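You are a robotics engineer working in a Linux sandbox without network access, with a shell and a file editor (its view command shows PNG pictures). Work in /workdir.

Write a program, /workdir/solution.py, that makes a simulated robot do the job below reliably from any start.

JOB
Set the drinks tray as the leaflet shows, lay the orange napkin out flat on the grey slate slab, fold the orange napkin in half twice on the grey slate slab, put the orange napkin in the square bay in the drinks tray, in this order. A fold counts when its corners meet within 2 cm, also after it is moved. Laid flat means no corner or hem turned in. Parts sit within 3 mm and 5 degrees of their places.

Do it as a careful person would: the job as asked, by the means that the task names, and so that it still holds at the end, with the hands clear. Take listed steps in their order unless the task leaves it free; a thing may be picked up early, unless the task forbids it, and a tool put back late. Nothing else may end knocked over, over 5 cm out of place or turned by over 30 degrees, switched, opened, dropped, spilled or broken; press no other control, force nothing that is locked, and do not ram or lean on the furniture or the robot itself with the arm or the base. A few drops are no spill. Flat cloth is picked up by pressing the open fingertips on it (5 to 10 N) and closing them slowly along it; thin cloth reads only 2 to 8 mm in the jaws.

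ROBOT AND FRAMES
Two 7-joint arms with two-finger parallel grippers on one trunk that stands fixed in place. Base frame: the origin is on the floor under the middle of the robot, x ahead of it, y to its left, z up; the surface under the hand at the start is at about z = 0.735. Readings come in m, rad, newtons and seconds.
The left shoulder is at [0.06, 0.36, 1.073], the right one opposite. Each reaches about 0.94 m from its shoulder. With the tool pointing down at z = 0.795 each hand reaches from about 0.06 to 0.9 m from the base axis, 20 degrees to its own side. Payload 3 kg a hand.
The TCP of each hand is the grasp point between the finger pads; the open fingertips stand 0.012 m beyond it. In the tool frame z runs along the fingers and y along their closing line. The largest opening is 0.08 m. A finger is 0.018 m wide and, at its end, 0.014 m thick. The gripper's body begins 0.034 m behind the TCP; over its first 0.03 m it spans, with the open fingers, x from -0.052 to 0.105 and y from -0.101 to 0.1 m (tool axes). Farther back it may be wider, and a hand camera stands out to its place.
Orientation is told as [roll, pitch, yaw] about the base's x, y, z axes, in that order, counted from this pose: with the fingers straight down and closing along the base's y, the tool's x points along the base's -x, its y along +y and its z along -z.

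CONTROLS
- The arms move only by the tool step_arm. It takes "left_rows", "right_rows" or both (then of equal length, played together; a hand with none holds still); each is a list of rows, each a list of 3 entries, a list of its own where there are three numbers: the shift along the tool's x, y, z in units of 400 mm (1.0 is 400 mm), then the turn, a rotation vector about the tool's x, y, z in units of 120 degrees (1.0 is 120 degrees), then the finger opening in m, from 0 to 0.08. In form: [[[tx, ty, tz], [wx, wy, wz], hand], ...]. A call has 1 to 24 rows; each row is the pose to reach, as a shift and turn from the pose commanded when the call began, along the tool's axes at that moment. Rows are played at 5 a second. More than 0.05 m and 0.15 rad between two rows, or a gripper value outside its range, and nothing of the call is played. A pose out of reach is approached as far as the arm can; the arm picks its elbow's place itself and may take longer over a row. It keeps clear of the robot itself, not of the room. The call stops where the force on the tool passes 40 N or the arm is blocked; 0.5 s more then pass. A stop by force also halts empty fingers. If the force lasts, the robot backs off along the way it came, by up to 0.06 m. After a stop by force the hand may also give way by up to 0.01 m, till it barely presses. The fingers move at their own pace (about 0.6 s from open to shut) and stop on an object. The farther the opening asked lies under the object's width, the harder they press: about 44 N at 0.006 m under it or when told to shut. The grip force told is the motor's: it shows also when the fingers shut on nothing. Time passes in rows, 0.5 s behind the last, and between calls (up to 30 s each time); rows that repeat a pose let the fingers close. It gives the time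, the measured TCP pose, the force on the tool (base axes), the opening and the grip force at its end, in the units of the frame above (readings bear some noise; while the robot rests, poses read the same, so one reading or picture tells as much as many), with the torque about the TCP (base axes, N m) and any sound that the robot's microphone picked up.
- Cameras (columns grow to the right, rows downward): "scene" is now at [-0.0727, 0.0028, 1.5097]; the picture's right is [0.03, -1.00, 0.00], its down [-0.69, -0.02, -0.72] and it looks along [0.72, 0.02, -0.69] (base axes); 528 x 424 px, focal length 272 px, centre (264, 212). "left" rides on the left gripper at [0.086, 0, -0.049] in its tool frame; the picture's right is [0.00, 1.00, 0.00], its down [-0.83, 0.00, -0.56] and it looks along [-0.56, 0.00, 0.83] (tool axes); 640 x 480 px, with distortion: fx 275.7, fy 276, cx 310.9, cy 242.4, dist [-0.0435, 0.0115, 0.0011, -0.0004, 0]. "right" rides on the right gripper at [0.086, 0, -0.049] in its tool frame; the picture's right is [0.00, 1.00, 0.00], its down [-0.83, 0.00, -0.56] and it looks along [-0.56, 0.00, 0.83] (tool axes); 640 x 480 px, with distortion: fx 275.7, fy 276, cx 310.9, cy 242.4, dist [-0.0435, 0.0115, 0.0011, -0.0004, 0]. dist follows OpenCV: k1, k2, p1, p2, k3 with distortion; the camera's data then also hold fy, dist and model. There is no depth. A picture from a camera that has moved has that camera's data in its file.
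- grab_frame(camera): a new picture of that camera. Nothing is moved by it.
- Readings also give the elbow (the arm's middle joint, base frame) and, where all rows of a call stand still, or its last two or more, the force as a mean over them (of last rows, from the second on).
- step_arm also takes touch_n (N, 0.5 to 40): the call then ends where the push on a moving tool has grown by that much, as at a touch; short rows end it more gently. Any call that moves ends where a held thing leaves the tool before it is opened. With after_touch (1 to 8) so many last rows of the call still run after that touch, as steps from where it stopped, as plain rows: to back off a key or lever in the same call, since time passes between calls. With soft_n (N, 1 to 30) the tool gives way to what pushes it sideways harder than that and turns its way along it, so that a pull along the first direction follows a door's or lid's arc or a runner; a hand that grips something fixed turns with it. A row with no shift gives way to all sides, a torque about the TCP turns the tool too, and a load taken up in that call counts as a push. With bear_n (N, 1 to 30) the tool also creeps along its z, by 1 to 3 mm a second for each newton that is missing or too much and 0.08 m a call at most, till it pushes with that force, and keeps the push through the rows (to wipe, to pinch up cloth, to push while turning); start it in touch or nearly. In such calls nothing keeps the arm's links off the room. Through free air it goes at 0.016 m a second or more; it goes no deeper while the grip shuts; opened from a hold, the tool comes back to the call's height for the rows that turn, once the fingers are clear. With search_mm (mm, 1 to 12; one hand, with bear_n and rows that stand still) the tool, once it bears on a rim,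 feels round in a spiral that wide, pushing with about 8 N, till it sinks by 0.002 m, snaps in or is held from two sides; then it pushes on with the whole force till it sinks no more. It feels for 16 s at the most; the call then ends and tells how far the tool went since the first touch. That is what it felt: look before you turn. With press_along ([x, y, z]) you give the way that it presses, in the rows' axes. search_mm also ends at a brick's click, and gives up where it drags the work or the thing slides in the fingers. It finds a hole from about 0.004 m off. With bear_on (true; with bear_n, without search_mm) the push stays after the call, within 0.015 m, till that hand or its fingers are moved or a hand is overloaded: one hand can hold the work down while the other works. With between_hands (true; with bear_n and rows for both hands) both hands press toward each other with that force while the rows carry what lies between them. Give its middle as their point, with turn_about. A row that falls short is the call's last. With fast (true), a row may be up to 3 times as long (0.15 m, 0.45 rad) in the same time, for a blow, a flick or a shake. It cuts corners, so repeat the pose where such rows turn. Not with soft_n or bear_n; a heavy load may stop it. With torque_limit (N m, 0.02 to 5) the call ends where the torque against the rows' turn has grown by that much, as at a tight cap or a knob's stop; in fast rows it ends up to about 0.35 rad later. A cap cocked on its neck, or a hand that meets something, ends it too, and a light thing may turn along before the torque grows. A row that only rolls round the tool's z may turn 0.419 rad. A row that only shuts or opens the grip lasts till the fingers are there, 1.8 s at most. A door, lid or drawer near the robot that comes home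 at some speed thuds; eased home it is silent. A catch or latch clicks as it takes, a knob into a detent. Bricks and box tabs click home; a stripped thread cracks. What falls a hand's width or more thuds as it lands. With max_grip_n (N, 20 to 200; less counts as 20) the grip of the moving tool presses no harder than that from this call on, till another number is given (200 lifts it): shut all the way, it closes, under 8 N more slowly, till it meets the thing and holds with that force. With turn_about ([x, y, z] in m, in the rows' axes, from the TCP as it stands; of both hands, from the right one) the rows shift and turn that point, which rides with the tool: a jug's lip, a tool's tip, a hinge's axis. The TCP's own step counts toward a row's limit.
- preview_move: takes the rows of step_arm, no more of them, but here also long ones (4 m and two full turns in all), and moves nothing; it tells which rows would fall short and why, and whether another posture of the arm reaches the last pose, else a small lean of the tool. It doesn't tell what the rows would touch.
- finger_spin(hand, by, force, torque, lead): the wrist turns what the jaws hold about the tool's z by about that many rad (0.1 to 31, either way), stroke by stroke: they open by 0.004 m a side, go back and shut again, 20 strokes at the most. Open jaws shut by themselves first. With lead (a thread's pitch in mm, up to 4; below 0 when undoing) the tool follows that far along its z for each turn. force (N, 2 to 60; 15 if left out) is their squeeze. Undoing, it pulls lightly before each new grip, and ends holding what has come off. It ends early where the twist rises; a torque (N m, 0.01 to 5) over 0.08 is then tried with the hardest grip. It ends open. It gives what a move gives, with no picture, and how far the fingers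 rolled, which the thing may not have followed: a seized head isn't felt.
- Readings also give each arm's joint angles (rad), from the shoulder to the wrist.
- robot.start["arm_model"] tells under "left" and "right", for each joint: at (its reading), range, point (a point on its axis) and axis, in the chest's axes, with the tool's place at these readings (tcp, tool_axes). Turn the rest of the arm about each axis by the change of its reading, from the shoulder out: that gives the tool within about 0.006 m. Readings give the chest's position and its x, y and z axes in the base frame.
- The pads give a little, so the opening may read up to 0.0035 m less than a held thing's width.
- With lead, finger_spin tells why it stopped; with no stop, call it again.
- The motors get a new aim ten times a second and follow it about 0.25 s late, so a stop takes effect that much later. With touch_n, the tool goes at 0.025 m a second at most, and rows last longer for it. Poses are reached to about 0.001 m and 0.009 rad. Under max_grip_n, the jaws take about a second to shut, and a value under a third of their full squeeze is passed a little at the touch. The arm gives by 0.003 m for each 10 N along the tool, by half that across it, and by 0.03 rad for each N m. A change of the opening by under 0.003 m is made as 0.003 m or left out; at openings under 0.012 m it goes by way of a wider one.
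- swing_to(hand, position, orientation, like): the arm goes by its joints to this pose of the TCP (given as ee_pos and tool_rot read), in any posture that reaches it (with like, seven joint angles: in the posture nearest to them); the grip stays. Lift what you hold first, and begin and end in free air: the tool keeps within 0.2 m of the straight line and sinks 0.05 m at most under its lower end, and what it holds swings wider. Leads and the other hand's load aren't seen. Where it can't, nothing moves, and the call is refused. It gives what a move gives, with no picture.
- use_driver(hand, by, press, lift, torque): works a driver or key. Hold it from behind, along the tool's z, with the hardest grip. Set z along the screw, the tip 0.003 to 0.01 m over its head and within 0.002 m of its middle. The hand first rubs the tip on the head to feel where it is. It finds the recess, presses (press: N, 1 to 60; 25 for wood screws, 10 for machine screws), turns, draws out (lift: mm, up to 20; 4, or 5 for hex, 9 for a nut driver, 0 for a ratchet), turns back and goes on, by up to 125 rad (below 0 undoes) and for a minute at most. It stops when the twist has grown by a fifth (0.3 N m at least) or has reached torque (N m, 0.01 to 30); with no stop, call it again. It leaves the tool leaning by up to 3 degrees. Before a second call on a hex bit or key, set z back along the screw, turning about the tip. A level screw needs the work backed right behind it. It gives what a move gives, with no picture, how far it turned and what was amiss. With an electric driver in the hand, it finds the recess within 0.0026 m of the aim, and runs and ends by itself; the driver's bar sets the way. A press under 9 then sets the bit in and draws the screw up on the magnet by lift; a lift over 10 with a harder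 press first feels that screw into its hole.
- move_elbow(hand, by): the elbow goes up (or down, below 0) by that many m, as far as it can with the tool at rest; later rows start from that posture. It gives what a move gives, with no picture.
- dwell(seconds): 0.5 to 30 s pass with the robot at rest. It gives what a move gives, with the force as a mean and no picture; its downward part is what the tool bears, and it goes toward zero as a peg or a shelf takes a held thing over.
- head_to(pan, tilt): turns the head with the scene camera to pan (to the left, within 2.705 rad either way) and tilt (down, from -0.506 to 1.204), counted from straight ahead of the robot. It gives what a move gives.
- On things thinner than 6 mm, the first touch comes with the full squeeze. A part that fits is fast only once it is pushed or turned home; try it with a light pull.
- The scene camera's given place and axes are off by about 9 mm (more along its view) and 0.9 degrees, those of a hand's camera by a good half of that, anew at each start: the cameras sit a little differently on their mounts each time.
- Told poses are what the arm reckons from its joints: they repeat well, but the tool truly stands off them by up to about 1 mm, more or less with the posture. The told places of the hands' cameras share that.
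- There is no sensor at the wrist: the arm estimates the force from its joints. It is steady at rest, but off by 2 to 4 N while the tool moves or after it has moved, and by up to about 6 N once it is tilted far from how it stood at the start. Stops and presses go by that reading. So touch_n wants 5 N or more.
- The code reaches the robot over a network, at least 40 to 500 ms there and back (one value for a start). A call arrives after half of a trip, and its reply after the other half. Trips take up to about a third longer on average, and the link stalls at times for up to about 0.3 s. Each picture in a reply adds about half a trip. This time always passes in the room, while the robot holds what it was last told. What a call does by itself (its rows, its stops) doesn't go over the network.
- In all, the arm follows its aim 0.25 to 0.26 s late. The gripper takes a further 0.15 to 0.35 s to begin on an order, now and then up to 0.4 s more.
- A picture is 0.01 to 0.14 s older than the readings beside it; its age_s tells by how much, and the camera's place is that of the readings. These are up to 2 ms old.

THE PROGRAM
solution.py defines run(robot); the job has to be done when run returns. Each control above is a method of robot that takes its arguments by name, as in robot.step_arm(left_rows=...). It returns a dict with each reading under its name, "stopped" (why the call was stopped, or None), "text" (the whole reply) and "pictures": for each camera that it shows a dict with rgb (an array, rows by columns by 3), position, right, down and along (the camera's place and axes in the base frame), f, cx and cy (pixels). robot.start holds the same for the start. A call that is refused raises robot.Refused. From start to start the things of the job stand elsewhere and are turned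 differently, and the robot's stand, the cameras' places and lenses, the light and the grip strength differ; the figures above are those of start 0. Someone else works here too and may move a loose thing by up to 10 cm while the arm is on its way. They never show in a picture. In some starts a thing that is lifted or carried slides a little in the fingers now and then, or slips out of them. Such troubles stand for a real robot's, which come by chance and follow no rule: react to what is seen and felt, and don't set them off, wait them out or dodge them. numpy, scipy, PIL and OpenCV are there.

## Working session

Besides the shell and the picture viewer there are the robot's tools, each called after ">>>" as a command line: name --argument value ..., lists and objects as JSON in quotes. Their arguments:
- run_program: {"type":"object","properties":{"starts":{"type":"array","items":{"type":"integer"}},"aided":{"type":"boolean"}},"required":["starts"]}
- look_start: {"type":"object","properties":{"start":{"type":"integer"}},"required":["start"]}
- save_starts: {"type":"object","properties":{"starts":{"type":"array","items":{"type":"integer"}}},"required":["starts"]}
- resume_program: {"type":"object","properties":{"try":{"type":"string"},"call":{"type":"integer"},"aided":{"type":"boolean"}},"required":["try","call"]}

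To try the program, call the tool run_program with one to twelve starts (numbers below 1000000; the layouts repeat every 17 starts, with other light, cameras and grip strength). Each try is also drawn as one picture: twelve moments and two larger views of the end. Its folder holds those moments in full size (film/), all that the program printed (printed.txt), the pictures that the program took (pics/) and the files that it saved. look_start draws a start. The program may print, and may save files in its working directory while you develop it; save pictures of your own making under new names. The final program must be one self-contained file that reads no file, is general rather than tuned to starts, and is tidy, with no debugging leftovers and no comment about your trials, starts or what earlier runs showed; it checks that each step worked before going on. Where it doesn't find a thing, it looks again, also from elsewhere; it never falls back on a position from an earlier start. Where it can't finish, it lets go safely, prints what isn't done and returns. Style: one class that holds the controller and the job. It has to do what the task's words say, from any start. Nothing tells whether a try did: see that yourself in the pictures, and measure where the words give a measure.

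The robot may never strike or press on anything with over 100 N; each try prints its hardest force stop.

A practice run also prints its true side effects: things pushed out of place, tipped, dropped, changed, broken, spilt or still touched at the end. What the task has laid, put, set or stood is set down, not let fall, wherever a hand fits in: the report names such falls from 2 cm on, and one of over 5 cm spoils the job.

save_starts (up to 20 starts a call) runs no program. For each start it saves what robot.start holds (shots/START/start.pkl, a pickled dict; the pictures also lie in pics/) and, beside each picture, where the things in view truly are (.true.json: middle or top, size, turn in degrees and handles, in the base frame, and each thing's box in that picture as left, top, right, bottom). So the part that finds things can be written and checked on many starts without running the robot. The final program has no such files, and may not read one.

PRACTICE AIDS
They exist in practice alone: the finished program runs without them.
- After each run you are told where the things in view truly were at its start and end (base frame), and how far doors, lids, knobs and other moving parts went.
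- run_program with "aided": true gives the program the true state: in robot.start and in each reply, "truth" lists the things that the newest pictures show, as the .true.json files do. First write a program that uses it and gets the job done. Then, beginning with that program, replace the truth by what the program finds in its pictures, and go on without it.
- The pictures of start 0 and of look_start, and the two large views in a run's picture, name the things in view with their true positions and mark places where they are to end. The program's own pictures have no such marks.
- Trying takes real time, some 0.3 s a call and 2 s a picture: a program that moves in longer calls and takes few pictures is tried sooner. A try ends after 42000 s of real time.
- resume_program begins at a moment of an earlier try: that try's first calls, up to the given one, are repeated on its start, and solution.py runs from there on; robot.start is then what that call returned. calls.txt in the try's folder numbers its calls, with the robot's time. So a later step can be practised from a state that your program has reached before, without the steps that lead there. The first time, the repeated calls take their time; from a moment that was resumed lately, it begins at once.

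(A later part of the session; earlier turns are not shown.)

```bash
cd /workdir; cat dev/p8_cloth.py
```

```text
    # ------------------------------------------------------ handling the napkin

    def reaching(self, hand, position, yaw):
        """The pose at this place that leans away from the shoulder no more than the reach calls for."""
        about = np.cross(unit(at(position - self.shoulder[hand], 0.0)), UP)
        axes = rotation(np.arange(0, 1.1, 0.01)[:, None] * about) @ attitude(yaw)
        return position, axes[np.argmax(np.minimum(self.spare_reach(hand, position, axes), 0.008))]

    def on_cloth(self, spot):
        return at(spot, ON_CLOTH + (TRAY_FLOOR - TABLE) * self.in_bay(spot))

    def footing(self, hand, spot, yaws, opening=0.044, height=0.0):
        """Tool axes that set both fingertips on this spot with room round the hand, or None."""
        yaws = [yaw for yaw in yaws if abs(wrap(yaw - self.easy_yaw(hand, at(spot, TABLE)))) < 2.7]
        if not yaws or (not height and spot[0] < self.edge + 0.005):
            return None
        axes = Rotation.from_euler("yz", list(itertools.product(LEANS, yaws))).as_matrix() @ FINGERS_DOWN
        positions = np.tile(self.on_cloth(spot) + height * UP, (len(axes), 1))
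        fits = np.minimum(self.spare_reach(hand, positions + 0.02 * UP, axes), self.clearance(hand, positions, axes, opening, self.obstacles())) > 0.007
        return axes[fits.argmax()] if fits.any() else None

    def either_way(self, hand, spot, yaw):
        easy = self.easy_yaw(hand, at(spot, TABLE))
        return sorted((yaw, yaw + np.pi), key=lambda angle: abs(wrap(angle - easy)))

    def check_arrival(self, hand, position):
        if length(self.pose(hand)[0] - position) > 0.012:
            raise Mishap(f"the {hand} hand did not get to its place")

    @staticmethod
    def check_room(hand, axes):
        if axes is None:
            raise Mishap(f"the {hand} hand has no room at the napkin")

    def hover(self, hand, spot, axes, opening=0.044, height=0.08):
        self.check_room(hand, axes)
        self.travel(hand, at(spot, TABLE + height), axes, opening)
        self.check_arrival(hand, at(spot, TABLE + height))

    def touch_down(self, hand, spot, axes):
        self.move(hand, self.on_cloth(spot) + 0.016 * UP, axes, step=0.012)
        self.move(hand, self.on_cloth(spot) - 0.0135 * UP, axes, step=0.005, touch_n=6)
        self.check_arrival(hand, self.on_cloth(spot))

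    def pinch(self, hand, spot, axes):
        """Press the open fingertips on the cloth and close them slowly along it."""
        self.check_room(hand, axes)
        self.touch_down(hand, spot, axes)
        for _ in range(3):
            openings = [min(self.width(hand), 0.08), *np.arange(min(self.width(hand), 0.08), 0.004, -0.005), 0.0, 0.0]
            if not self.fingers(hand, openings, bear_n=7, press_along=(-UP @ axes).tolist(), max_grip_n=20):
                break
        self.fingers(hand, [0.0])
        self.pinching.add(hand)
        self.check_pinches()

    def check_pinches(self):
        for hand in self.pinching:
            if self.width(hand) < THINNEST:
                raise Mishap(f"the napkin is not in the {hand} hand")

    def carry(self, routes, step=0.02):
        """Take the napkin through stops of (spot, height over the table, yaw), as many for each hand, easing in and out."""
        stops = {hand: np.array([(*self.pose(hand)[0], self.yaw_of(hand))] + [(*spot, TABLE + height, yaw) for spot, height, yaw in route])
                 for hand, route in routes.items()}
        run = np.append(0.0, np.cumsum(np.max([length(np.diff(stop, axis=0) * (1, 1, 1, 0.2)) for stop in stops.values()], axis=0)))
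        count = np.arange(1, int(run[-1] / step) + 5)
        speeds = np.minimum(np.minimum(count, count[::-1]), 4)
        rows = {hand: np.column_stack([np.interp(run[-1] * np.cumsum(speeds) / speeds.sum(), run, values) for values in stop.T])
                for hand, stop in stops.items()}
        self.together({hand: [self.reaching(hand, row[:3], row[3]) for row in rows[hand]] for hand in rows})
        self.check_pinches()
        for hand, stop in stops.items():
            self.check_arrival(hand, stop[-1, :3])

    def lay(self, ends, way, drop, run_up, step=0.02):
        """Bring the hanging napkin in on a gentle slope, so that its lower end trails, and lay it down up to the given stops."""
        routes = {hand: [(spot - (drop + run_up) * way, drop + 0.03, yaw), (spot - (drop - 0.025) * way, drop - 0.025, yaw), (spot, height, yaw)]
                  for hand, (spot, height, yaw) in ends.items()}
        self.carry({hand: route[:1] for hand, route in routes.items()})
        self.carry({hand: route[1:] for hand, route in routes.items()}, step)

    def yaw_of(self, hand):
        return self.lean_and_twist(hand, *self.pose(hand))[1]

    def release(self, hands):
        self.play({hand: [(self.pose(hand)[0] + lift * UP, self.pose(hand)[1], 0.04) for lift in (0, 0, 0, 0, 0.01, 0.025, 0.04, 0.06)]
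                   for hand in hands})
        self.pinching -= set(hands)

    def put_down(self):
        """Lower whatever the hands still have of the napkin over the slab, and let go of it."""
        self.pinching = {hand for hand in self.pinching if self.width(hand) >= THINNEST}
        if "left" in self.pinching and self.pose("left")[0][2] > TABLE + 0.16:
            self.pinching.discard("right")
        for hand in [hand for hand in HANDS if hand not in self.pinching]:
            self.release([hand])
            if hand == "right" or self.pinching:
                self.park(hand)
        if self.pinching:
            spots = {hand: np.maximum(self.pose(hand)[0][:2], (self.edge + 0.06, -np.inf)) for hand in self.pinching}
            height = max(TABLE + 0.04, *(self.pose(hand)[0][2] for hand in spots))
            if len(spots) == 1 and height > TABLE + 0.06 and all(spot[1] > self.slab[0, 1] - 0.05 or spot[0] < self.edge + 0.11 for spot in spots.values()):
                spots = {hand: self.stage if hand == "left" else self.right_place() for hand in spots}
            self.together({hand: [self.reaching(hand, at(spot, z), self.yaw_of(hand)) for z in (height, TABLE + 0.035)]
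                           for hand, spot in spots.items()}, step=0.02)
            self.release(spots)

    def drag(self, start, end, yaw, turn=0.0, opening=0.07):
        """Press the left fingertips on the napkin, and slide and turn it."""
        easy = self.easy_yaw("left", at(start, TABLE))
        yaw = easy - turn / 2 + wrap(yaw - easy + turn / 2, np.pi)
        shares = np.linspace(0, 1, 2 + int(abs(turn) / 0.8))
        spots = start + shares[:, None] * (end - start)
        for first in self.either_way("left", start, yaw) if abs(turn) < 0.8 else [yaw]:
            route = [self.footing("left", spot, [first + share * turn], opening) for spot, share in zip(spots, shares)]
            if all(axes is not None for axes in route):
                break
        else:
            raise Mishap("the left hand has no room to slide the napkin")
        self.hover("left", start, route[0], opening)
        self.touch_down("left", start, route[0])
        self.through("left", list(zip(at(spots, self.pose("left")[0][2]), route)), step=0.008, bear_n=4, press_along=(-UP @ route[0]).tolist())
        self.move("left", self.pose("left")[0] + 0.05 * UP, step=0.015)

    def view_from_above(self, spot):
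        self.make_room_for("left")
        axes = attitude(0.0, 0.39)
        self.travel("left", *self.within_reach("left", at(spot, TABLE + 0.33) - axes @ EYE, axes), 0.08)
        return self.look("left")

    def survey_napkin(self):
        for shift in ((-0.03, 0.0), (-0.06, -0.12), (-0.06, 0.1)):
            napkin = self.see_napkin(self.view_from_above(self.stage + shift))
            if napkin:
                return napkin
        raise Mishap("the napkin is not on the slab")

    def find_napkin(self):
        """The napkin on the slab, brought back there if it lies in the bay or before the tray."""
        with contextlib.suppress(Mishap):
            return self.survey_napkin()
        front = np.array([self.edge + 0.08, self.tray[1]])
        for middle in (self.on_tray(BAY_MIDDLE), front + (0, 0.1), front - (0, 0.12)):
            hand = "left" if middle[1] > -0.05 else "right"
            napkin = self.see_round(hand, middle)
            grips = [(spot, self.footing(hand, spot, YAWS[::6], 0.06))
                     for spot in (napkin.centre, *(napkin.centre + napkin.points) / 2)] if napkin else []
            for spot, axes in [grip for grip in grips if grip[1] is not None][:1]:
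                self.hover(hand, spot, axes, 0.06)
                self.pinch(hand, spot, axes)
                self.carry({hand: [(stop, 0.38, self.yaw_of(hand)) for stop in (spot, (front[0], spot[1]), self.right_place())]})
                self.put_down()
                return self.survey_napkin()
        raise Unfinished("the napkin is nowhere within reach")

    def see_round(self, hand, middle):
        """What there is of the napkin round a place in the bay or beside the slab."""
        self.make_room_for(hand)
        axes = attitude(0.0, 0.2)
        self.travel(hand, *self.within_reach(hand, at(middle - (0.06, 0.0), TABLE + 0.26) - axes @ EYE, axes), 0.08)
        area = np.maximum(middle - 0.15, (self.edge + 0.004, -np.inf)), middle + 0.15
        return self.see_napkin(self.look(hand), self.on_cloth(middle)[2] - 0.008, area)

    def corner_below(self, hand, point, reach):
        """The napkin's corner at this point, as the hand hovering over it sees it now."""
        napkin = self.see_napkin(self.look(hand))
        if not napkin or length(napkin.outline - point).min() > reach:
            raise Mishap("the napkin no longer lies where it was seen")
        return self.corner_near(napkin, point, reach) or self.corner_at(napkin.outline, length(napkin.outline - point).argmin())

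    # ----------------------------------------------------- spreading the napkin

    def right_place(self):
        """Where the right hand holds the napkin's near right corner."""
        return np.array([self.slab[0, 0] + 0.08, self.stage[1] - 0.125])

    def corner_grip(self, hand, point, side, inset=0.0):
        """Where and how to take a corner so that a hem, at best that towards the other hand, stands uncreased between the pads."""
        top = -SIDE[hand] * across(side)
        for (along, inward), turn in itertools.product(((top, side), (side, top)), (0.0, 0.3, -0.3)):
            spot = point + INSET * along + inset * inward
            axes = self.footing(hand, spot, [bearing(along) + turn])
            if axes is not None:
                break
        return spot, axes

    def pinch_corner(self, hand, point, side, reach=0.03):
        for inset in (0.003, 0.006, 0.012):
            self.hover(hand, *self.corner_grip(hand, point, side))
            point = self.corner_below(hand, point, reach).point
            with contextlib.suppress(Mishap):
                return self.pinch(hand, *self.corner_grip(hand, point, side, inset))
            self.release([hand])
            self.check_pinches()
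        raise Mishap(f"the {hand} hand does not get hold of the napkin's corner")

    def hem_grips(self, napkin, inset):
        """Grips some way along the edges that leave the corners, the best first."""
        grips = []
        for corner, k in itertools.product(napkin.corners, (0, 1)):
            run = np.clip(corner.runs[k] - 0.025, 0.025, 0.065)
            index = corner.index + (1 - 2 * k) * int(run / 0.002)
            before, point, after = napkin.outline.take([index - 6, index, index + 6], axis=0, mode="wrap")
            spot = point + inset * across(unit(after - before))
            axes = self.footing("left", spot, self.either_way("left", spot, bearing(after - before)))
            merit = (min(corner.runs[k], 0.13) + min(corner.runs[1 - k], 0.05)) * (1 + self.is_whole(napkin.outline, corner))
            if axes is not None:
                grips.append((merit, spot, axes))
        return [grip[1:] for grip in sorted(grips, key=lambda grip: -grip[0])]

    def outermost(self, napkin, measure):
        """The corner that lies farthest out by this measure, be it a blunt one."""
        if not napkin:
            raise Mishap("the napkin is not where it was laid")
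        reach = measure(napkin.outline)
        reach[[corner.index % len(reach) for corner in napkin.corners]] += 0.025
        return self.corner_at(napkin.outline, reach.argmax())

    def trail(self):
        """Let the napkin hang from the left hand and lay it down so that its lowest corner lies before the right hand."""
        goal = bend = self.right_place() - (0.035, 0.03)
        for _ in range(4):
            end = bend + (0.05, 0.27)
            self.make_room_for("left")
            self.carry({"left": [((self.pose("left")[0][:2] + self.stage) / 2, 0.3, self.yaw_of("left")), (bend + (0.02, 0.1), 0.39, 0.0),
                                 (bend - (0, 0.25), 0.37, 0.0)]}, 0.035)
            self.carry({"left": [(bend, 0.24, 0.0), (end, 0.05, -0.4)]})
            self.travel("right", at(goal - (0, 0.03), TABLE + 0.19), attitude(ABREAST["right"]), 0.08)
            tip = self.outermost(self.see_napkin(self.look("right")), lambda points: length(points - end))
            if length(tip.point - end) < 0.22:
                self.release(["left"])
                self.make_room_for("left")
                self.pinch_corner("left", tip.point, tip.ways[1])
            elif self.corner_grip("right", tip.point, tip.ways[0])[1] is None:
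                bend = goal + np.clip(bend - tip.point, -0.03, (0.03, 0.0))
            else:
                return tip
        raise Mishap("no corner of the napkin came within the right hand's reach")

    def hang(self, spot, angle, most, yaws):
        """Lift the napkin with both hands, the right one over the spot, and part them till it is taut."""
        spots = {hand: self.pose(hand)[0][:2] for hand in HANDS}
        span = min(length(spots["left"] - spots["right"]), most)
        ends = {"left": spot + span * heading(angle), "right": spot}
        self.carry({hand: [(spots[hand], 0.14, self.yaw_of(hand)), (ends[hand], 0.29, yaws[hand])] for hand in HANDS})
        self.move("left", at(spot + (most + 0.002) * heading(angle), TABLE + 0.29), step=0.004, touch_n=6)
        self.check_pinches()
        return length(self.pose("left")[0] - self.pose("right")[0]) - 0.004

    def leave_to_right_hand(self):
        """Let go with the left hand and look with it at the napkin, which the right one still holds."""
        self.release(["left"])
        axes = attitude(ABREAST["left"], 0.39)
        self.travel("left", at(self.stage + (-0.07, 0.12), TABLE + 0.3) - axes @ EYE, axes, 0.08)
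        return self.see_napkin(self.look("left"))

    def first_grip(self, napkin, choice, top_only, folded):
        """Spot, axes and opening for picking the napkin up; a narrow pinch takes only the top layer."""
        inset, opening = (0.024, 0.032) if top_only or folded else (0.017, 0.044)
        grips = self.hem_grips(napkin, inset)[:5] or [(napkin.centre, self.footing("left", napkin.centre, YAWS[::6]))]
        if folded:
            side = unit(napkin.sides[1])
            spot = napkin.points[2] - 0.06 * side + (inset + 0.004) * across(side)
            grips = [(spot, self.footing("left", spot, self.either_way("left", spot, bearing(side))))]
        return *grips[choice % len(grips)], opening

    def take_next_corner(self):
        """Lay the napkin down aslant and take the corner that trails with the left hand; tells whether that is next to the right hand's."""
        place, yaws = self.right_place(), {"left": self.yaw_of("left"), "right": ABREAST["right"]}
        span = self.hang(place + (-0.07, 0.04), 1.0, 0.34, yaws)
        slant = min(np.clip(np.arccos(min(NAPKIN / (span + 0.035), 1.0)), 0.4, 0.75) + 0.2,
                    np.arcsin(min((self.slab[1, 1] - 0.065 - place[1]) / span, 1.0)))
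        self.lay({"left": (place + span * heading(slant), 0.03, yaws["left"]), "right": (place, 0.035, yaws["right"])},
                 heading(slant + 0.15 - np.pi / 2), 0.19, 0.06)
        corner = self.outermost(self.leave_to_right_hand(), lambda points: points @ heading(slant + 1.75) - (length(points - place) < 0.14))
        apart = place - corner.point
        if length(apart) < 0.175:
            self.release(["right"])
            self.make_room_for("left")
        else:
            self.carry({"right": [(corner.point + max(length(apart), 0.2) * unit(apart), 0.03, bearing(-apart))]})
        self.pinch_corner("left", corner.point, corner.ways[1], 0.05)
        return 0.175 <= length(apart) < 0.31

    def open_out(self, spot, axes, opening):
        """Pick the napkin up here, and go from corner to corner till two neighbouring ones are in the hands."""
        self.hover("left", spot, axes, opening)
        self.pinch("left", spot, axes)
        for _ in range(4):
            if "right" not in self.pinching:
                tip = self.trail()
                self.pinch_corner("right", tip.point, tip.ways[0])
            if self.take_next_corner():
                return
        raise Mishap("no two neighbouring corners of the napkin came to light")

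    def take_near_corners(self, napkin):
        along = unit(napkin.sides[3])
        self.hover("left", napkin.points[3] - 0.1 * along, attitude(ABREAST["left"]), height=0.16)
        self.pinch_corner("right", napkin.points[0], across(along))
        self.pinch_corner("left", napkin.points[3], across(along), 0.04)

    def lay_out(self):
        """Hang the napkin from two corners and lay it down, if it hangs open with those over the table's edge, where they uncurl."""
        span = self.hang(self.stage - (0.06, 0.117), np.pi / 2, NAPKIN - 0.022, ABREAST)
        hangs_open = any(self.hanging_share() > 0.56 for _ in range(4))
        shoulder = self.shoulder["right"]
        middle = self.stage[1] - 0.025 * ramp(self.stage[1] - shoulder[1], 0.7, 0.745)
        lanes = {hand: middle + SIDE[hand] * span / 2 for hand in HANDS}
        far = shoulder[0] + np.sqrt(0.925 ** 2 - (lanes["right"] - shoulder[1]) ** 2)
        near, height, drop = (np.clip(far - 0.3, self.edge - 0.055, self.edge - 0.045), 0.012, 0.255) if hangs_open else (self.edge + 0.06, 0.035, 0.21)
        self.lay({hand: (np.array([near, lanes[hand]]), height, ABREAST[hand]) for hand in HANDS}, HEMS[3], drop, min(far - near - drop, 0.1))
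        napkin = self.leave_to_right_hand()
        if hangs_open and (not napkin or napkin.share < 0.42):
            self.carry({"right": [(self.pose("right")[0][:2], 0.38, ABREAST["right"])]})
            raise Mishap("too little of the napkin lies on the table to let go of it")
        self.release(["right"])

    def draw_hem(self, napkin, k, goal):
        """Slide the napkin by one hem till that lies square with its middle at the goal."""
        side = unit(napkin.sides[k])
        starts = np.linspace(napkin.points[k] + napkin.sides[k] / 2 + 0.035 * across(side), napkin.centre, 8)
        start = max(starts, key=lambda point: min(0.012, *(self.depth_in(napkin, point + off * side) for off in (-0.04, 0.04))))
        turn = np.clip(wrap(bearing(across(HEMS[k])) - bearing(side)), -0.5, 0.5)
        self.drag(start, goal - 0.035 * HEMS[k] + start - starts[0], bearing(across(side)), turn)

    def stroke(self, spot, way, stops, opening):
        """Pass the left fingertips over the cloth through stops of (distance from the spot along this way, height)."""
        axes = self.footing("left", spot + stops[-1][0] * way, self.either_way("left", spot, bearing(way)), opening)
        if axes is not None:
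            self.make_room_for("left")
            self.hover("left", spot + stops[0][0] * way, axes, opening, 0.06)
            lowest = TABLE + np.abs(axes[2, [2, 0]]) @ FINGER[0][:2]
            self.through("left", [(at(spot + ahead * way, lowest + up), axes) for ahead, up in stops], step=0.008)

    def wipe_corners(self, napkin):
        """Stroke outwards over the corners that do not show whole, and press them flat."""
        frame = cv2.boxPoints(cv2.minAreaRect(napkin.outline.astype(np.float32))).astype(float)
        for point in napkin.points[~napkin.whole]:
            corner = frame[length(frame - point).argmin()]
            stops = (-0.09, 0.016), (-0.08, 0.005), (-0.02, 0.004), *[(-0.011, 0.001)] * 5, (-0.005, 0.04)
            self.stroke(corner, unit(corner - frame.mean(axis=0)), stops, 0.004)

    def lies_flat(self, napkin):
        on_slab = np.all((napkin.points > self.slab[0]) & (napkin.points < self.slab[1]))
        shortfall = NAPKIN - length(napkin.sides).min() + 0.008 * np.sum(~napkin.whole)
        return on_slab and napkin.share > 0.985 and shortfall < 0.012

    def spread_napkin(self, folded):
        """Open the napkin, lay it down and draw it smooth, as often as it takes to see it lie flat."""
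        goals = (self.stage[0] - 0.015, self.folding_lane(NAPKIN)) + NAPKIN / 2 * HEMS
        drawn = wiped = smoothed = laid = opened = failed = 0
        for _ in range(self.ROUNDS):
            try:
                napkin = self.find_napkin()
                if self.lies_flat(napkin) and (wiped or napkin.whole.all()):
                    return napkin
                near_hem = napkin.whole[[0, 3]].all() and abs(length(napkin.sides[3]) - NAPKIN + 0.005) < 0.02
                if napkin.outline[:, 0].min() < self.edge + (0.035 if napkin.share > 0.85 else 0.008) and napkin.share > 0.35 and not drawn:
                    drawn += 1
                    self.draw_hem(napkin, 1, goals[1])
                elif not napkin.whole.all() and napkin.share > 0.88 and not wiped:
                    wiped += 1
                    self.wipe_corners(napkin)
                elif napkin.whole.all() and napkin.share > 0.7 + 0.07 * smoothed and smoothed < 4:
                    smoothed += 1
                    k = np.sum((goals - napkin.points - napkin.sides / 2) * HEMS, axis=1).argmax()
                    self.draw_hem(napkin, k, goals[k] + 0.008 * HEMS[k])
                elif (near_hem and (opened or not folded) or napkin.share > 0.92) and laid < 2:
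                    laid += 1
                    if self.corner_grip("right", napkin.points[0] + (0.01, 0), across(unit(napkin.sides[3])))[1] is None:
                        self.draw_hem(napkin, 3, goals[3] + 0.02 * HEMS[3])
                        continue
                    drawn = wiped = smoothed = 0
                    self.take_near_corners(napkin)
                    self.lay_out()
                else:
                    drawn = wiped = smoothed = laid = 0
                    grip = self.first_grip(napkin, opened * (napkin.share > 0.7) + failed // 2, failed % 2, folded and not opened)
                    opened += 1
                    self.open_out(*grip)
                    self.lay_out()
                failed = 0
            except Mishap as mishap:
                self.note(mishap)
                failed += 1
                self.put_down()
        raise Unfinished("the napkin does not lie flat")
```

```bash
cd /workdir; cat dev/p7_clothvision.py; cat dev/p1_motion.py; cat dev/p2_camera.py
```

```text
    # -------------------------------------------------------- seeing the napkin

    def find_slab(self, view):
        """The slab's low and high corner: the grey patch, with the napkin on it, left of the tray."""
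        places = self.grid((0.45, self.tray[1]), (1.0, self.tray[1] + 0.7), 0.002)
        colours, seen = self.plan_view(view, at(places, TABLE))
        red, yellow, light = self.tones(view, colours)
        grey = seen & (red > -0.25) & (red + yellow < 0.08) & (light < -0.2)
        grey = self.largest(ndimage.binary_opening(grey, np.ones((5, 5))))
        self.slab = np.array([[places[grey][:, k][order].item() for k, order in enumerate(ends)]
                              for ends in np.argsort(places[grey], axis=0)[[40, -40]]])
        border = self.grid(self.slab[0] + (-0.012, 0.03), (self.slab[0, 0] + 0.012, self.slab[1, 1] - 0.03), 0.0005)
        slope = ndimage.gaussian_filter(self.plan_view(view, at(border, TABLE))[0], (1.5, 4, 0), order=(1, 0, 0))
        self.slab[0, 0] = np.median(border[length(slope).argmax(axis=0), 0, 0])
        tray_end = self.on_tray(TRAY_HALF * np.array([(1, 1), (1, -1), (-1, 1), (-1, -1)]))[:, 1].max()
        self.stage = np.array([self.slab[:, 0].mean(), (max(tray_end + 0.02, self.slab[0, 1]) + self.slab[1, 1]) / 2])
        beside = self.grid((self.slab[0, 0], self.slab[1, 1] + 0.028), self.slab[1] + (0.05, 0.2), 0.015).reshape(-1, 2)
        self.heap = np.concatenate([at(beside, TABLE + 0.01), at(beside, TABLE + 0.03), at(beside + (0, 0.07), TABLE + 0.05)])

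    @property
    def edge(self):
        """How far ahead the table begins."""
        return self.slab[0, 0] - TABLE_MARGIN

    @staticmethod
    def largest(mask):
        labels, count = ndimage.label(mask)
        return labels == 1 + np.bincount(labels.ravel(), minlength=2)[1:].argmax()

    def in_bay(self, points, margin=0.0):
        return np.all(np.abs(self.in_tray(points) - BAY_MIDDLE) < BAY_HALF - margin, axis=-1)

    def see_napkin(self, view, height=TABLE + 0.002, area=None):
        """The napkin's outline, anticlockwise in steps of 2 mm."""
        low, high = self.slab + [[0.003 - TABLE_MARGIN, -0.14], [0.06, 0.1]] if area is None else area
        places = self.grid(low, high, 0.001)
        colours, seen = self.plan_view(view, at(places, height))
        red, yellow, light = self.tones(view, colours)
        plain = np.all((places > self.slab[0] + 0.005) & (places < self.slab[1] - 0.005), axis=-1)
        plain &= np.any(np.abs(self.in_tray(places)) > TRAY_HALF + [0.03, 0.015], axis=-1)
        shining = plain & (red > 0.08) & (light > -0.1)
        plain |= self.in_bay(places, 0.005)
        orange = shining | np.where(plain, red > 0.25, ((red > 0.56) | (red > yellow + 0.24)) & (light > -0.55))
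        mask = ndimage.binary_fill_holes(self.largest(ndimage.binary_opening(orange & seen, np.ones((3, 3)))))
        if mask.sum() < 3000:
            return None
        contour = max(cv2.findContours(mask.T.astype(np.uint8), cv2.RETR_EXTERNAL, cv2.CHAIN_APPROX_NONE)[0], key=len)[::-1, 0]
        contour = low + 0.001 * ndimage.gaussian_filter1d(contour.astype(float), 1.5, axis=0, mode="wrap")
        run = np.append(0.0, np.cumsum(length(np.diff(contour, axis=0))))
        outline = np.column_stack([np.interp(np.arange(0, run[-1], 0.002), run, values) for values in contour.T])
        napkin = SimpleNamespace(outline=outline, share=1e-6 * mask.sum() / NAPKIN ** 2, centre=places[mask].mean(axis=0),
                                 corners=self.outline_corners(outline), points=self.quadrilateral(outline))
        napkin.sides = np.roll(napkin.points, -1, axis=0) - napkin.points
        napkin.whole = np.array([self.is_whole(outline, self.corner_near(napkin, point)) for point in napkin.points])
        return napkin

    @staticmethod
    def straight_run(points):
        """Direction and length of the straight stretch with which a piece of outline begins."""
        for count in range(8, len(points)):
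            way = unit(points[count] - points[2])
            if np.abs((points[2:count] - points[2]) @ across(way)).max() > 0.0015 + 0.00004 * count:
                break
        return unit(points[min(count - 1, 20)] - points[2]), 0.002 * (count - 1)

    def corner_at(self, outline, index):
        """A point of the outline with the two edges that leave it."""
        around = np.roll(outline, -index, axis=0)
        ways, runs = zip(self.straight_run(around), self.straight_run(np.roll(around[::-1], 1, axis=0)))
        return SimpleNamespace(index=index, point=around[0], ways=np.array(ways), runs=np.array(runs))

    def outline_corners(self, outline):
        """The outline's sharp points."""
        turn = wrap(bearing(np.roll(outline, -10, axis=0) - outline) - bearing(outline - np.roll(outline, 10, axis=0)))
        corners = []
        for index in np.flatnonzero((turn == ndimage.maximum_filter1d(turn, 15, mode="wrap")) & (turn > 0.7)):
            piece = outline.take(index + np.arange(-10, 11), axis=0, mode="wrap")
            corners.append(self.corner_at(outline, index + np.argmax(piece[5:-5] @ across(piece[0] - piece[-1])) - 5))
        return corners

    def corner_near(self, napkin, point, reach=0.015):
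        return min((c for c in napkin.corners if length(c.point - point) < reach), key=lambda c: length(c.point - point), default=None)

    @staticmethod
    def quadrilateral(outline):
        """The four points of an outline that enclose the most, anticlockwise from the near right one."""
        diagonals = heading(np.radians(cv2.minAreaRect(outline.astype(np.float32))[2] + np.arange(45, 360, 90)))
        points = outline[np.argmax(outline @ diagonals.T, axis=0)]
        for k in list(range(4)) * 2:
            points[k] = outline[np.argmax(outline @ across(points[k - 1] - points[k - 3]))]
        return np.roll(points, -points.sum(axis=1).argmin(), axis=0)

    @staticmethod
    def is_whole(outline, corner):
        """Whether two straight hems run right up to this point and meet there squarely."""
        if corner is None:
            return False
        around = np.roll(outline, -corner.index, axis=0)
        starts, ways = around[[9, -9]], unit(around[[24, -24]] - around[[9, -9]])
        return abs(ways[0] @ ways[1]) < 0.26 and np.abs(np.sum((corner.point - starts) * across(ways), axis=1)).max() < 0.008

    @staticmethod
    def stagger(napkin, k):
        """How far apart the outermost tips of the layers lie at a corner of the folded napkin."""
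        near = napkin.outline[length(napkin.outline - napkin.points[k]) < 0.05]
        ways = unit([napkin.sides[k - 1] - napkin.sides[k - 3], napkin.sides[k - 2] - napkin.sides[k]])
        return length(np.subtract(*near[np.argmax(near @ (ways + 0.35 * ways[::-1]).T, axis=0)]))

    def hanging_share(self):
        """How much of the napkin's face the head sees hanging between the hands."""
        view, (x, right, top), left = self.look("scene"), self.pose("right")[0], self.pose("left")[0][1]
        places = np.insert(self.grid((right - 0.05, top - 0.3), (left + 0.05, top), 0.004), 0, x, axis=-1)
        return self.largest(self.tones(view, self.plan_view(view, places)[0])[0] > 0.56).sum() * (0.004 / NAPKIN) ** 2

    @staticmethod
    def depth_in(napkin, point):
        return cv2.pointPolygonTest(napkin.outline.astype(np.float32), point.tolist(), True)
class DrinksTrayJob:
    def __init__(self, robot):
        self.robot = robot
        self.state = dict(robot.start)
        self.opening = {hand: 0.08 for hand in HANDS}
        chest = np.array(self.state["chest position"])
        self.shoulder = {hand: chest + self.state["arm_model"][hand]["point"][0] for hand in HANDS}
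        self.mount = {camera: np.zeros(6) for camera in (*HANDS, "scene")}
        self.white = {camera: np.array([210.0, 203.0, 183.0]) for camera in self.mount}
        self.tray = self.slab = self.stage = None
        self.steps_done = 0
        self.parts = []
        self.held = {hand: None for hand in HANDS}
        self.pinching = set()
        self.leaflet = self.heap = np.zeros((0, 3))

    # ------------------------------------------------------------------ motion

    def pose(self, hand):
        roll, pitch, yaw = self.state[hand + "_tool_rot"]
        return np.array(self.state[hand + "_ee_pos"]), attitude(yaw, pitch, roll)

    def width(self, hand):
        return self.state[hand + "_width"]

    def play(self, paths, **options):
        """Run equally long lists of (position, axes, opening), one a hand; gives the reason of a stop."""
        while any(paths.values()):
            lead = max(self.rows_needed(self.pose(hand), path[0], 0.048, 0.145) for hand, path in paths.items())
            paths = {hand: self.line(self.pose(hand), path[0], lead, path[0][2]) + path[1:] for hand, path in paths.items()}
            rows = {}
            for hand, path in paths.items():
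                origin, axes = self.pose(hand)
                self.opening[hand] = path[:24][-1][2]
                rows[hand + "_rows"] = [[((p - origin) @ axes / 0.4).tolist(), (turn_between(axes, r) / np.radians(120)).tolist(), float(w)]
                                        for p, r, w in path[:24]]
            self.state.update(self.robot.step_arm(**rows, **options))
            if self.state["stopped"]:
                return self.state["stopped"]
            paths = {hand: path[24:] for hand, path in paths.items()}
        return None

    @staticmethod
    def rows_needed(start, end, step, turn=0.13):
        return max(1, int(np.ceil(max(length(end[0] - start[0]) / step, length(turn_between(start[1], end[1])) / turn))))

    @staticmethod
    def line(start, end, count, opening):
        rotvec = turn_between(start[1], end[1])
        return [(start[0] + (end[0] - start[0]) * s, turned(start[1], rotvec * s), opening)
                for s in np.arange(1, count + 1) / count]

    def through(self, hand, poses, opening=None, step=0.04, **options):
        """Move one hand along straight lines through the poses."""
        opening = self.opening[hand] if opening is None else opening
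        path, last = [], self.pose(hand)
        for pose in poses:
            path += self.line(last, pose, self.rows_needed(last, pose, step), opening)
            last = pose
        return self.play({hand: path}, **options)

    def move(self, hand, position=None, axes=None, opening=None, step=0.04, **options):
        position = self.pose(hand)[0] if position is None else np.asarray(position, float)
        axes = self.pose(hand)[1] if axes is None else axes
        return self.through(hand, [(position, axes)], opening, step, **options)

    def together(self, routes, step=0.04, **options):
        """Move both hands in time with each other through as many poses each."""
        paths, last = {hand: [] for hand in routes}, {hand: self.pose(hand) for hand in routes}
        for poses in zip(*routes.values()):
            count = max(self.rows_needed(last[hand], pose, step) for hand, pose in zip(routes, poses))
            for hand, pose in zip(routes, poses):
                paths[hand] += self.line(last[hand], pose, count, self.opening[hand])
                last[hand] = pose
        return self.play(paths, **options)

    def fingers(self, hand, openings, **options):
        return self.play({hand: [(*self.pose(hand), w) for w in openings]}, **options)

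    # ----------------------------------------------------------------- cameras

    def look(self, camera):
        return self.view_of(camera, self.robot.grab_frame(camera=camera)["pictures"][camera])

    def view_of(self, camera, picture):
        rgb = cv2.GaussianBlur(np.asarray(picture["rgb"], np.float32), (0, 0), 0.6)
        view = SimpleNamespace(
            camera=camera, rgb=rgb, origin=np.array(picture["position"], float),
            axes=Rotation.from_matrix(np.column_stack([picture[k] for k in ("right", "down", "along")])).as_matrix(),
            focal=np.array([picture["f"], picture.get("fy", picture["f"])]),
            centre=np.array([picture["cx"], picture["cy"]]), dist=np.array(picture.get("dist", np.zeros(5)), float),
            free=np.ones(rgb.shape[:2], np.uint8))
        if camera in HANDS:
            view.tool, view.gap = self.pose(camera), self.width(camera)
            self.mask_fingers(view)
        return view

    def mask_fingers(self, view):
        """Mark the pixels that the camera's own hand covers."""
        position, axes = view.tool
        view.free[:] = 1
        for side in (-1, 1):
            for low, high in zip(FINGER[:-1], FINGER[1:]):
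                corners = np.array([(x * half, side * (view.gap / 2 + y), z) for z, half, inner, outer in (low, high)
                                    for x in (-1, 1) for y in (inner, outer)])
                self.paint(view, view.free, position + corners @ axes.T, 0)
        palm = np.array([(x, y, -0.037) for x in (-0.02, 0.02) for y in np.linspace(-0.04, 0.04, 5)])
        view.free[max(0, int(self.project(view, position + palm @ axes.T)[:, 1].min())):] = 0
        margin = 4 if self.mount[view.camera].any() else 22
        view.free = cv2.erode(view.free, cv2.getStructuringElement(cv2.MORPH_ELLIPSE, (2 * margin + 1,) * 2))

    def paint(self, view, canvas, points, value):
        cv2.fillConvexPoly(canvas, cv2.convexHull(np.round(self.project(view, points)).astype(np.int32)), value)

    def frame(self, view):
        """The camera's place and axes with the error of its mount taken out."""
        mount = self.mount[view.camera]
        return view.origin + view.axes @ mount[:3], turned(view.axes, mount[3:])

    def project(self, view, points):
        origin, axes = self.frame(view)
        local = (points - origin) @ axes
        depth = np.maximum(local[..., 2], 0.005)
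        x, y = local[..., 0] / depth, local[..., 1] / depth
        k1, k2, p1, p2, k3 = view.dist[:5]
        r2 = np.minimum(x * x + y * y, 3.0)
        gain = 1 + r2 * (k1 + r2 * (k2 + r2 * k3)) + np.clip(2 * (p1 * y + p2 * x), -0.02, 0.02)
        return np.stack([x * gain + p2 * r2, y * gain + p1 * r2], axis=-1) * view.focal + view.centre

    @staticmethod
    def sample(image, pixels):
        flat = np.asarray(pixels, np.float32).reshape(-1, 2)
        padded = np.resize(flat, (-(-max(len(flat), 1) // 512), 512, 2))
        values = cv2.remap(image, padded, None, cv2.INTER_LINEAR, borderMode=cv2.BORDER_REPLICATE)
        return values.reshape(-1, *image.shape[2:])[:len(flat)].reshape(pixels.shape[:-1] + image.shape[2:])

    def in_sight(self, view, pixels, free=None):
        size = np.array(view.rgb.shape[1::-1])
        return np.all((pixels > 2) & (pixels < size - 3), axis=-1) & (self.sample(view.free if free is None else free, pixels) > 0)

    @staticmethod
    def grid(low, high, pitch):
        return np.stack(np.meshgrid(*(np.arange(a, b, pitch) for a, b in zip(low, high)), indexing="ij"), axis=-1)

    def plan_view(self, view, points):
        """The colours at these points of the room, and which of them the view shows."""
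        pixels = self.project(view, points)
        return self.sample(view.rgb, pixels), self.in_sight(view, pixels)

    def tones(self, view, rgb=None):
        """Redness, yellowness and lightness, each as a logarithm and counted from the bay's lining."""
        tone = np.log(((view.rgb if rgb is None else rgb) + 14.0) / (self.white[view.camera] + 14.0).astype(np.float32))
        return tone[..., 0] - tone[..., 1], tone[..., 1] - tone[..., 2], np.maximum(tone[..., 0], tone[..., 1])

    def edge_strength(self, view, pixels, normals, offsets, rising=False):
        """How sharply the colour changes along each normal; where rising is set, only getting brighter counts."""
        probes = pixels[:, None] + offsets[:, None] * normals[:, None]
        profile = sum(self.sample(view.rgb, probes + k * across(normals)[:, None]) for k in (-1, 0, 1)) / 3
        slope = 2 * ndimage.gaussian_filter1d(profile, 1.1, axis=1, order=1, mode="nearest")
        return np.where(np.reshape(rising, (-1, 1)), np.maximum(slope.sum(-1), 0) / 3 ** 0.5, length(slope))

    def find_edges(self, view, pixels, normals, reach, rising=False, free=None):
        """Where the picture's edges cross these normals, and how clear they are (0 to 1)."""
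        offsets = np.arange(-reach - 2, reach + 2.01, 0.5)
        strength = self.edge_strength(view, pixels, normals, offsets, rising)[:, 3:-3]
        middle, offsets = strength[:, 1:-1], offsets[4:-4]
        peaks = (middle >= strength[:, :-2]) & (middle > strength[:, 2:])
        best = np.argmax(peaks * middle * np.exp(-0.5 * (offsets / reach) ** 2), axis=1)
        rows = np.arange(len(best))
        before, peak, after = (strength[rows, best + k] for k in range(3))
        shift = offsets[best] + np.clip(0.25 * (after - before) / np.maximum(2 * peak - before - after, 1e-6), -0.5, 0.5)
        seen = np.all([self.in_sight(view, pixels + k * (reach + 1) * normals, free) for k in (-1, 0, 1)], axis=0)
        return pixels + shift[:, None] * normals, seen * peaks[rows, best] * ramp(peak, 3.0, 17.0)
```

```bash
cd /workdir; cat dev/xlib.py dev/xp.py dev/xf.py dev/x11.py dev/x17.py dev/x19.py dev/tail.py; ls runs | tail -30; du -sh runs; find . -type f | wc -l
```

```text
import pickle, time, builtins
def print(*a):
    with open('log.txt','a') as f: builtins.print(*a,file=f)
np.set_printoptions(precision=4,suppress=True,linewidth=200)
class X(DrinksTrayJob):
    t0=time.time(); n=0
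    def log(s,m,h='left'):
        print(m,s.state['time_s'],round(time.time()-s.t0,1),s.state[h+'_ee_pos'],s.state[h+'_tool_rot'],s.state[h+'_ft_force'],s.state[h+'_width'],s.state[h+'_grasp_force'],(s.state['stopped'] or '')[:70],[l for l in s.state['text'].split('\n') if 'reach' in l or 'other arm' in l or 'sound' in l or 'search' in l or 'felt' in l])
    def snap(s,c,name=''):
        rep=s.robot.grab_frame(camera=c)
        s.n+=1
        pickle.dump(dict(mount=s.mount,white=s.white,tray=s.tray,parts=s.parts,held=s.held,pic=rep['pictures'][c],cam=c,truth=rep.get('truth'),st={k:v for k,v in s.state.items() if k not in('pictures',)}),open(f'{s.n:03d}{name}.pkl','wb'))
        if 'truth' in rep: s.state['truth']=rep['truth']
        return rep
    def nap(s):
        return [t for t in s.state['truth'] if 'napkin' in t['name']][0]
    def corners(s): return np.array(s.nap()['own_corners'])
    def yawto(s,h,p,yaw,pitch=0,opening=None,step=0.04):
        p0,R=s.pose(h); e=Rotation.from_matrix(R@FINGERS_DOWN).as_euler('xyz')
        mid=lambda q: bearing(q-s.shoulder[h])-SIDE[h]*0.785
        p=np.array(p,float)
        y0=mid(p0)+wrap(e[2]-mid(p0)); y1=mid(p)+wrap(yaw-mid(p))
        return s.through(h,[(p0+(p-p0)*k,attitude(y0+(y1-y0)*k,e[1]+(pitch-e[1])*k,e[0]*(1-k))) for k in (1/3,2/3,1)],opening,step)
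    def xpinch(s,h,xy,yaw,pitch=0,w=0.04,force=7,z0=0.765):
        s.yawto(h,at(xy,0.82),yaw,pitch,w); s.move(h,at(xy,z0))
        s.move(h,at(xy,0.735),step=0.005,touch_n=6); s.log('touch',h)
        s.fingers(h,[w,w]+list(np.arange(w-0.005,0.004,-0.005))+[0,0],bear_n=force)
        s.fingers(h,[0]); s.log('pinch',h)
    def play(s,paths,**o):
        r=super().play(paths,**o); s.left_to_go={h:np.round((s.pose(h)[0]-p[-1][0])*1e3,1) for h,p in paths.items()}
        if r or 'search_mm' in o or 'reach' in s.state['text'] or 'other arm' in s.state['text'] or 'sound' in s.state['text']:
            for h in paths: s.log(f'  !{h} {s.left_to_go[h]}',h)
        return r
    tag=''
    def look(s,c):
        return s.view_of(c,s.snap(c,s.tag)['pictures'][c])
    NAMES={'decanter':'decanter','stopper':'glass stopper','pot':'olive pot','lid':'pot lid','glass':'liqueur glass','ring':'stopper ring'}
    def err(s,p):
        T=[t for t in s.state.get('truth') or [] if t['name'].endswith(s.NAMES[p.kind])]
        if not T: return None
        c=p.foot+p.axis*PROFILES[p.kind][-1,1]/2
        return np.round(min((c-t['centre'] for t in T),key=length)*1e3,1)
    def survey(s):
        s.tag='sv'; super().survey(); print('SURVEY',s.state['time_s'],s.tray,' '.join(f"{p.kind[:3]}({p.foot[0]:.2f},{p.foot[1]:.2f}){getattr(p,'vote',0)*getattr(p,'quality',0):.2f}" for p in s.parts))
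    def plan_step(s,c,g):
        p=super().plan_step(c,g); print('PLAN',g.kind,p.hand,f'cost {p.cost:.1f}',np.round(np.degrees([p.pitch,p.take,p.put])),p.part.foot,p.goal.foot,'' if p.goal is g else f'RELAY {p.goal.axis}',s.state['time_s']); return p
    def take(s,p):
        s.tag='t'+p.part.kind; r=super().take(p); s.log(f' take {r}',p.hand); return r
    def put(s,p):
        s.tag='p'+p.part.kind; r=super().put(p); s.log(f' put {r} {s.err(p.goal)}',p.hand); return r
    def fit_part(s,views,part,*a,**k):
        r=super().fit_part(views,part,*a,**k)
        if s.tag!='sv': print('   fit',s.n,r.kind,np.round((r.foot-part.foot)*1e3,1),np.round(np.degrees(r.axis-part.axis),1),f'q {r.quality:.2f} err',s.err(r))
        return r
    def fit_tray(s,*a,**k):
        t=s.tray; r=super().fit_tray(*a,**k); print('   tray',s.n,np.round((s.tray-t)*1e3,1),np.round(r,2)); return r
    def fit_tumbled(s,v,k,c):
        t=time.time(); r=super().fit_tumbled(v,k,c); T=[t for t in s.state.get('truth') or [] if t['name'].endswith(s.NAMES[k])]
        T=min(T,key=lambda t:length(t['centre']-c),default={})
        print('TUMBLED',s.n,k,c,r.axis,f'q {r.quality:.2f} v {r.vote:.2f}',s.err(r),'tilt',round(np.degrees(np.arccos(r.axis[2]))),T.get('tilt'),round(time.time()-t)); return r
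    def sits_well(s,v,p):
        r=super().sits_well(v,p)
        if (len(v)<3 and (not r or len(v)==2)) or (len(v)>2 and r!=any(q.kind==p.kind and q.seat==p.seat for q in s.parts) and p.kind!='pot'): print('SITS',s.n,p.kind,r,s.err(p))
        return r
    def check_held(s,v,*a):
        h=s.held[v.camera]; super().check_held(v,*a)
        if s.held[v.camera] is not h: print('SLID',s.n,h.kind,(s.held[v.camera].foot-h.foot)*1e3,s.err(s.carried(v.camera)))
import glob,traceback
class XP(X):
    def look(s,c):
        v=super().look(c)
        if s.slab is not None: s.ntop=s.n; s.tell(s.tag)
        return v
    def tell(s,tag):
        try:
            n=s.nap(); C=s.corners()
            print('SHOT',s.n,tag,s.state['time_s'],'open',n['lies_open'],'top',n['top_z'],np.round((C-[0,0,TABLE])*1e3).astype(int).tolist(),'sides',np.round(length(C-np.roll(C,1,0))*1e3))
        except Exception as e: print('SHOT',s.n,tag,'no truth')
    def mark(s,a,b):
        f=glob.glob(f'{s.ntop:03d}*.pkl')[0]; d=pickle.load(open(f,'rb')); d.setdefault('marks',[]).append((a,b)); pickle.dump(d,open(f,'wb'))
    def survey_napkin(s):
        s.tag='top'; n=super().survey_napkin(); s.tag='mid'
        print(f'NAP {n.share:.2f}',n.whole.astype(int),np.round(length(n.sides)*1e3).astype(int)); return n
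    def pinch(s,h,spot,axes,*a):
        if axes is not None: d=axes[:2,1]*s.opening[h]/2; s.mark(spot-d,spot+d)
        try: super().pinch(h,spot,axes,*a)
        finally: s.log('pinch',h)
    def drag(s,a,b,*k): s.mark(a,b); super().drag(a,b,*k)
    def hang(s,*a):
        r=super().hang(*a); print(f'SPAN {r:.3f}'); return r
    ROUNDS=24; ntop=0
    def study(s,cams):
        n=s.ntop; s.tag='study'
        for c in cams: s.look(c)
        s.tag='mid'; s.ntop=n
    def corner_below(s,*a):
        s.tag='low'
        try: return super().corner_below(*a)
        finally: s.tag='mid'
    def gaps(s,m):
        C=s.corners(); D=length(C[:,None]-C[None]); print('GAPS',m,np.sort(np.round(D[np.triu_indices(4,1)]*1e3).astype(int)))
    def note(s,m):
        if isinstance(m,Exception): print('MISHAP',m,[f.name for f in traceback.extract_tb(m.__traceback__)][1:],s.state['time_s'])
        else: print('NOTE',*m)
    def find_slab(s,v):
        super().find_slab(v); print('INIT',s.slab.ravel(),s.stage,s.state['time_s']); s.keep()
    def prepare(s):
        try: s.set_tray()
        except Unfinished as e: print('TRAY',e); raise
        s.tag='start'; s.find_slab(s.view_from_above(np.array([0.69,s.tray[1]+0.37])))
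        print('INIT',s.slab.ravel(),s.stage,s.state['time_s']); s.keep()
    KEEP=('mount','white','tray','parts','leaflet','heap','slab','stage')
    def keep(s): pickle.dump({k:getattr(s,k) for k in s.KEEP},open('state.pk','wb'))
    @classmethod
    def resume(cls,robot,run):
        st=pickle.load(open(sorted(glob.glob(f'/workdir/runs/{run}/*.pkl'))[0],'rb'))['st']; st.update({k:v for k,v in robot.start.items() if k!='pictures'})
        st.update(robot.dwell(seconds=0.5))
        s=cls(SimpleNamespace(start=st)); s.robot=robot; s.__dict__.update(pickle.load(open(f'/workdir/runs/{run}/state.pk','rb'))); s.keep()
        s.opening={h:0.0 if s.width(h)<0.012 else min(0.08,s.width(h)) for h in HANDS}; print('INIT'); return s
def guarded(f):
    def run(robot):
        try: f(robot)
        except Exception: print('CRASH',traceback.format_exc()[-700:])
    return run
class XF(XP):
    def rel(s,m,cams=None):
        s.study(sorted(s.pinching)[:1] if cams is None else cams); C=s.corners()
        for h in sorted(s.pinching):
            p,a=s.pose(h); R=(C-p-0.012*a[:,2])@a*[1,SIDE[h],-1]*1e3
            print('REL',m,h,round(s.width(h)*1e3,1),[r.round().astype(int).tolist() for r in R if length(r)<70])
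    def pairs(s,m):
        C=s.corners(); print('C',m,np.round((C-[0,0,TABLE])*1e3).astype(int).tolist(),'top',round((s.nap()['top_z']-TABLE)*1e3),'open',s.nap()['lies_open'],'gaps',np.sort(np.round(length(C[:,None]-C[None])[np.triu_indices(4,1)]*1e3).astype(int)))
    def survey_napkin(s):
        n=super().survey_napkin()
        if s.steps_done>1: s.pairs(s.n)
        return n
    def see_round(s,*a):
        s.tag='bay'; n=super().see_round(*a)
        if n: print(f'NAP {n.share:.2f}',n.whole.astype(int),np.round(length(n.sides)*1e3).astype(int)); s.pairs('bay')
        return n
def traced(name):
    def f(s,*a,**k):
        print('DO',name,s.n,s.state['time_s']); return getattr(XP,name)(s,*a,**k)
    setattr(XF,name,f)
for name in 'open_out take_near_corners lay_out draw_hem fold stow turn_napkin'.split(): traced(name)
def quiet(name):
    g=getattr(XF,name)
    def f(s,*a):
        try: g(s,*a)
        except (IndexError,KeyError,TypeError): print('no truth',a[0])
    setattr(XF,name,f)
quiet('rel'); quiet('pairs')
def swing_arm(s,h,p,a,q=None):
    r=XP.swing_arm(s,h,p,a,q); print('SWING',h,r,np.round(p,2),q is not None,np.round(s.state[h+'_joint angles'],2),np.round((s.pose(h)[0]-p)*1e3),s.state['stopped']); return r
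XF.swing_arm=swing_arm
def hanging_share(s):
    n=s.ntop; s.tag='hang'; r=XP.hanging_share(s); s.tag='mid'; s.ntop=n; print(f'H{r:.2f}'); return r
XF.hanging_share=hanging_share
def leave(s):
    n=XP.leave_to_right_hand(s); print(f'L{n.share:.2f}' if n else 'L-'); return n
XF.leave_to_right_hand=leave
traced('wipe_corners')
def outermost(s,n,m):
    c=XP.outermost(s,n,m); d=length(c.point-s.pose('left' if 'left' in s.pinching else 'right')[0][:2])
    try: e='~%d'%(1e3*length(s.corners()[:,:2]-c.point).min())
    except Exception: e=''
    print('OUT','t' if 'left' in s.pinching else 'c','%d'%(1e3*d)+e); return c
XF.outermost=outermost
@guarded
def run(robot):
    XF(robot).run(); print('END')
class XT(XF):
    def check_folded(s,n,w,*ks):
        if s.tag!='bay' and w<.2:
            for p in n.points[[2,1][:1+(w>0.2)]]:
                a=attitude(0.0,0.39); s.travel('left',at(p-(0.03,0),TABLE+0.14)-a@EYE,a,0.08); k=s.ntop; s.tag='close'; s.look('left'); s.tag='mid'; s.ntop=k
        return super().check_folded(n,w,*ks)
    def survey_napkin(s):
        s.t1=getattr(s,'t1',s.state['time_s'])
        if s.state['time_s']-s.t1>1500: raise Unfinished('time')
        return super().survey_napkin()
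@guarded
def run(robot):
    XT(robot).run(); print('END')
class XT(XF):
    def stow(s,n):
        if not hasattr(s,'forced'):
            s.forced=1; raise Mishap('forced redo')
        return super().stow(n)
    def first_grip(s,n,c,t,folded):
        if folded and getattr(s,'forced',0)==1 and int(s.robot.start['left_ee_pos'][0]*1e4)%3:
            s.forced=2; return n.centre,s.footing('left',n.centre,[-.8]),0.044
        return super().first_grip(n,c,t,folded)
    def survey_napkin(s):
        s.t1=getattr(s,'t1',s.state['time_s'])
        if s.state['time_s']-s.t1>1700: raise Unfinished('time')
        return super().survey_napkin()
@guarded
def run(robot):
    XT(robot).run(); print('END')


def run(robot):
    DrinksTrayJob(robot).run()
039_start94
039_start95
039_start96
039_start97
039_start98
039_start99
040_start106
040_start107
040_start108
040_start109
040_start110
040_start111
040_start112
040_start113
040_start114
040_start115
040_start116
040_start117
041_start118
041_start119
041_start120
041_start121
041_start122
041_start123
041_start124
041_start125
041_start126
041_start127
041_start128
041_start129
3.3G	runs
4748
```

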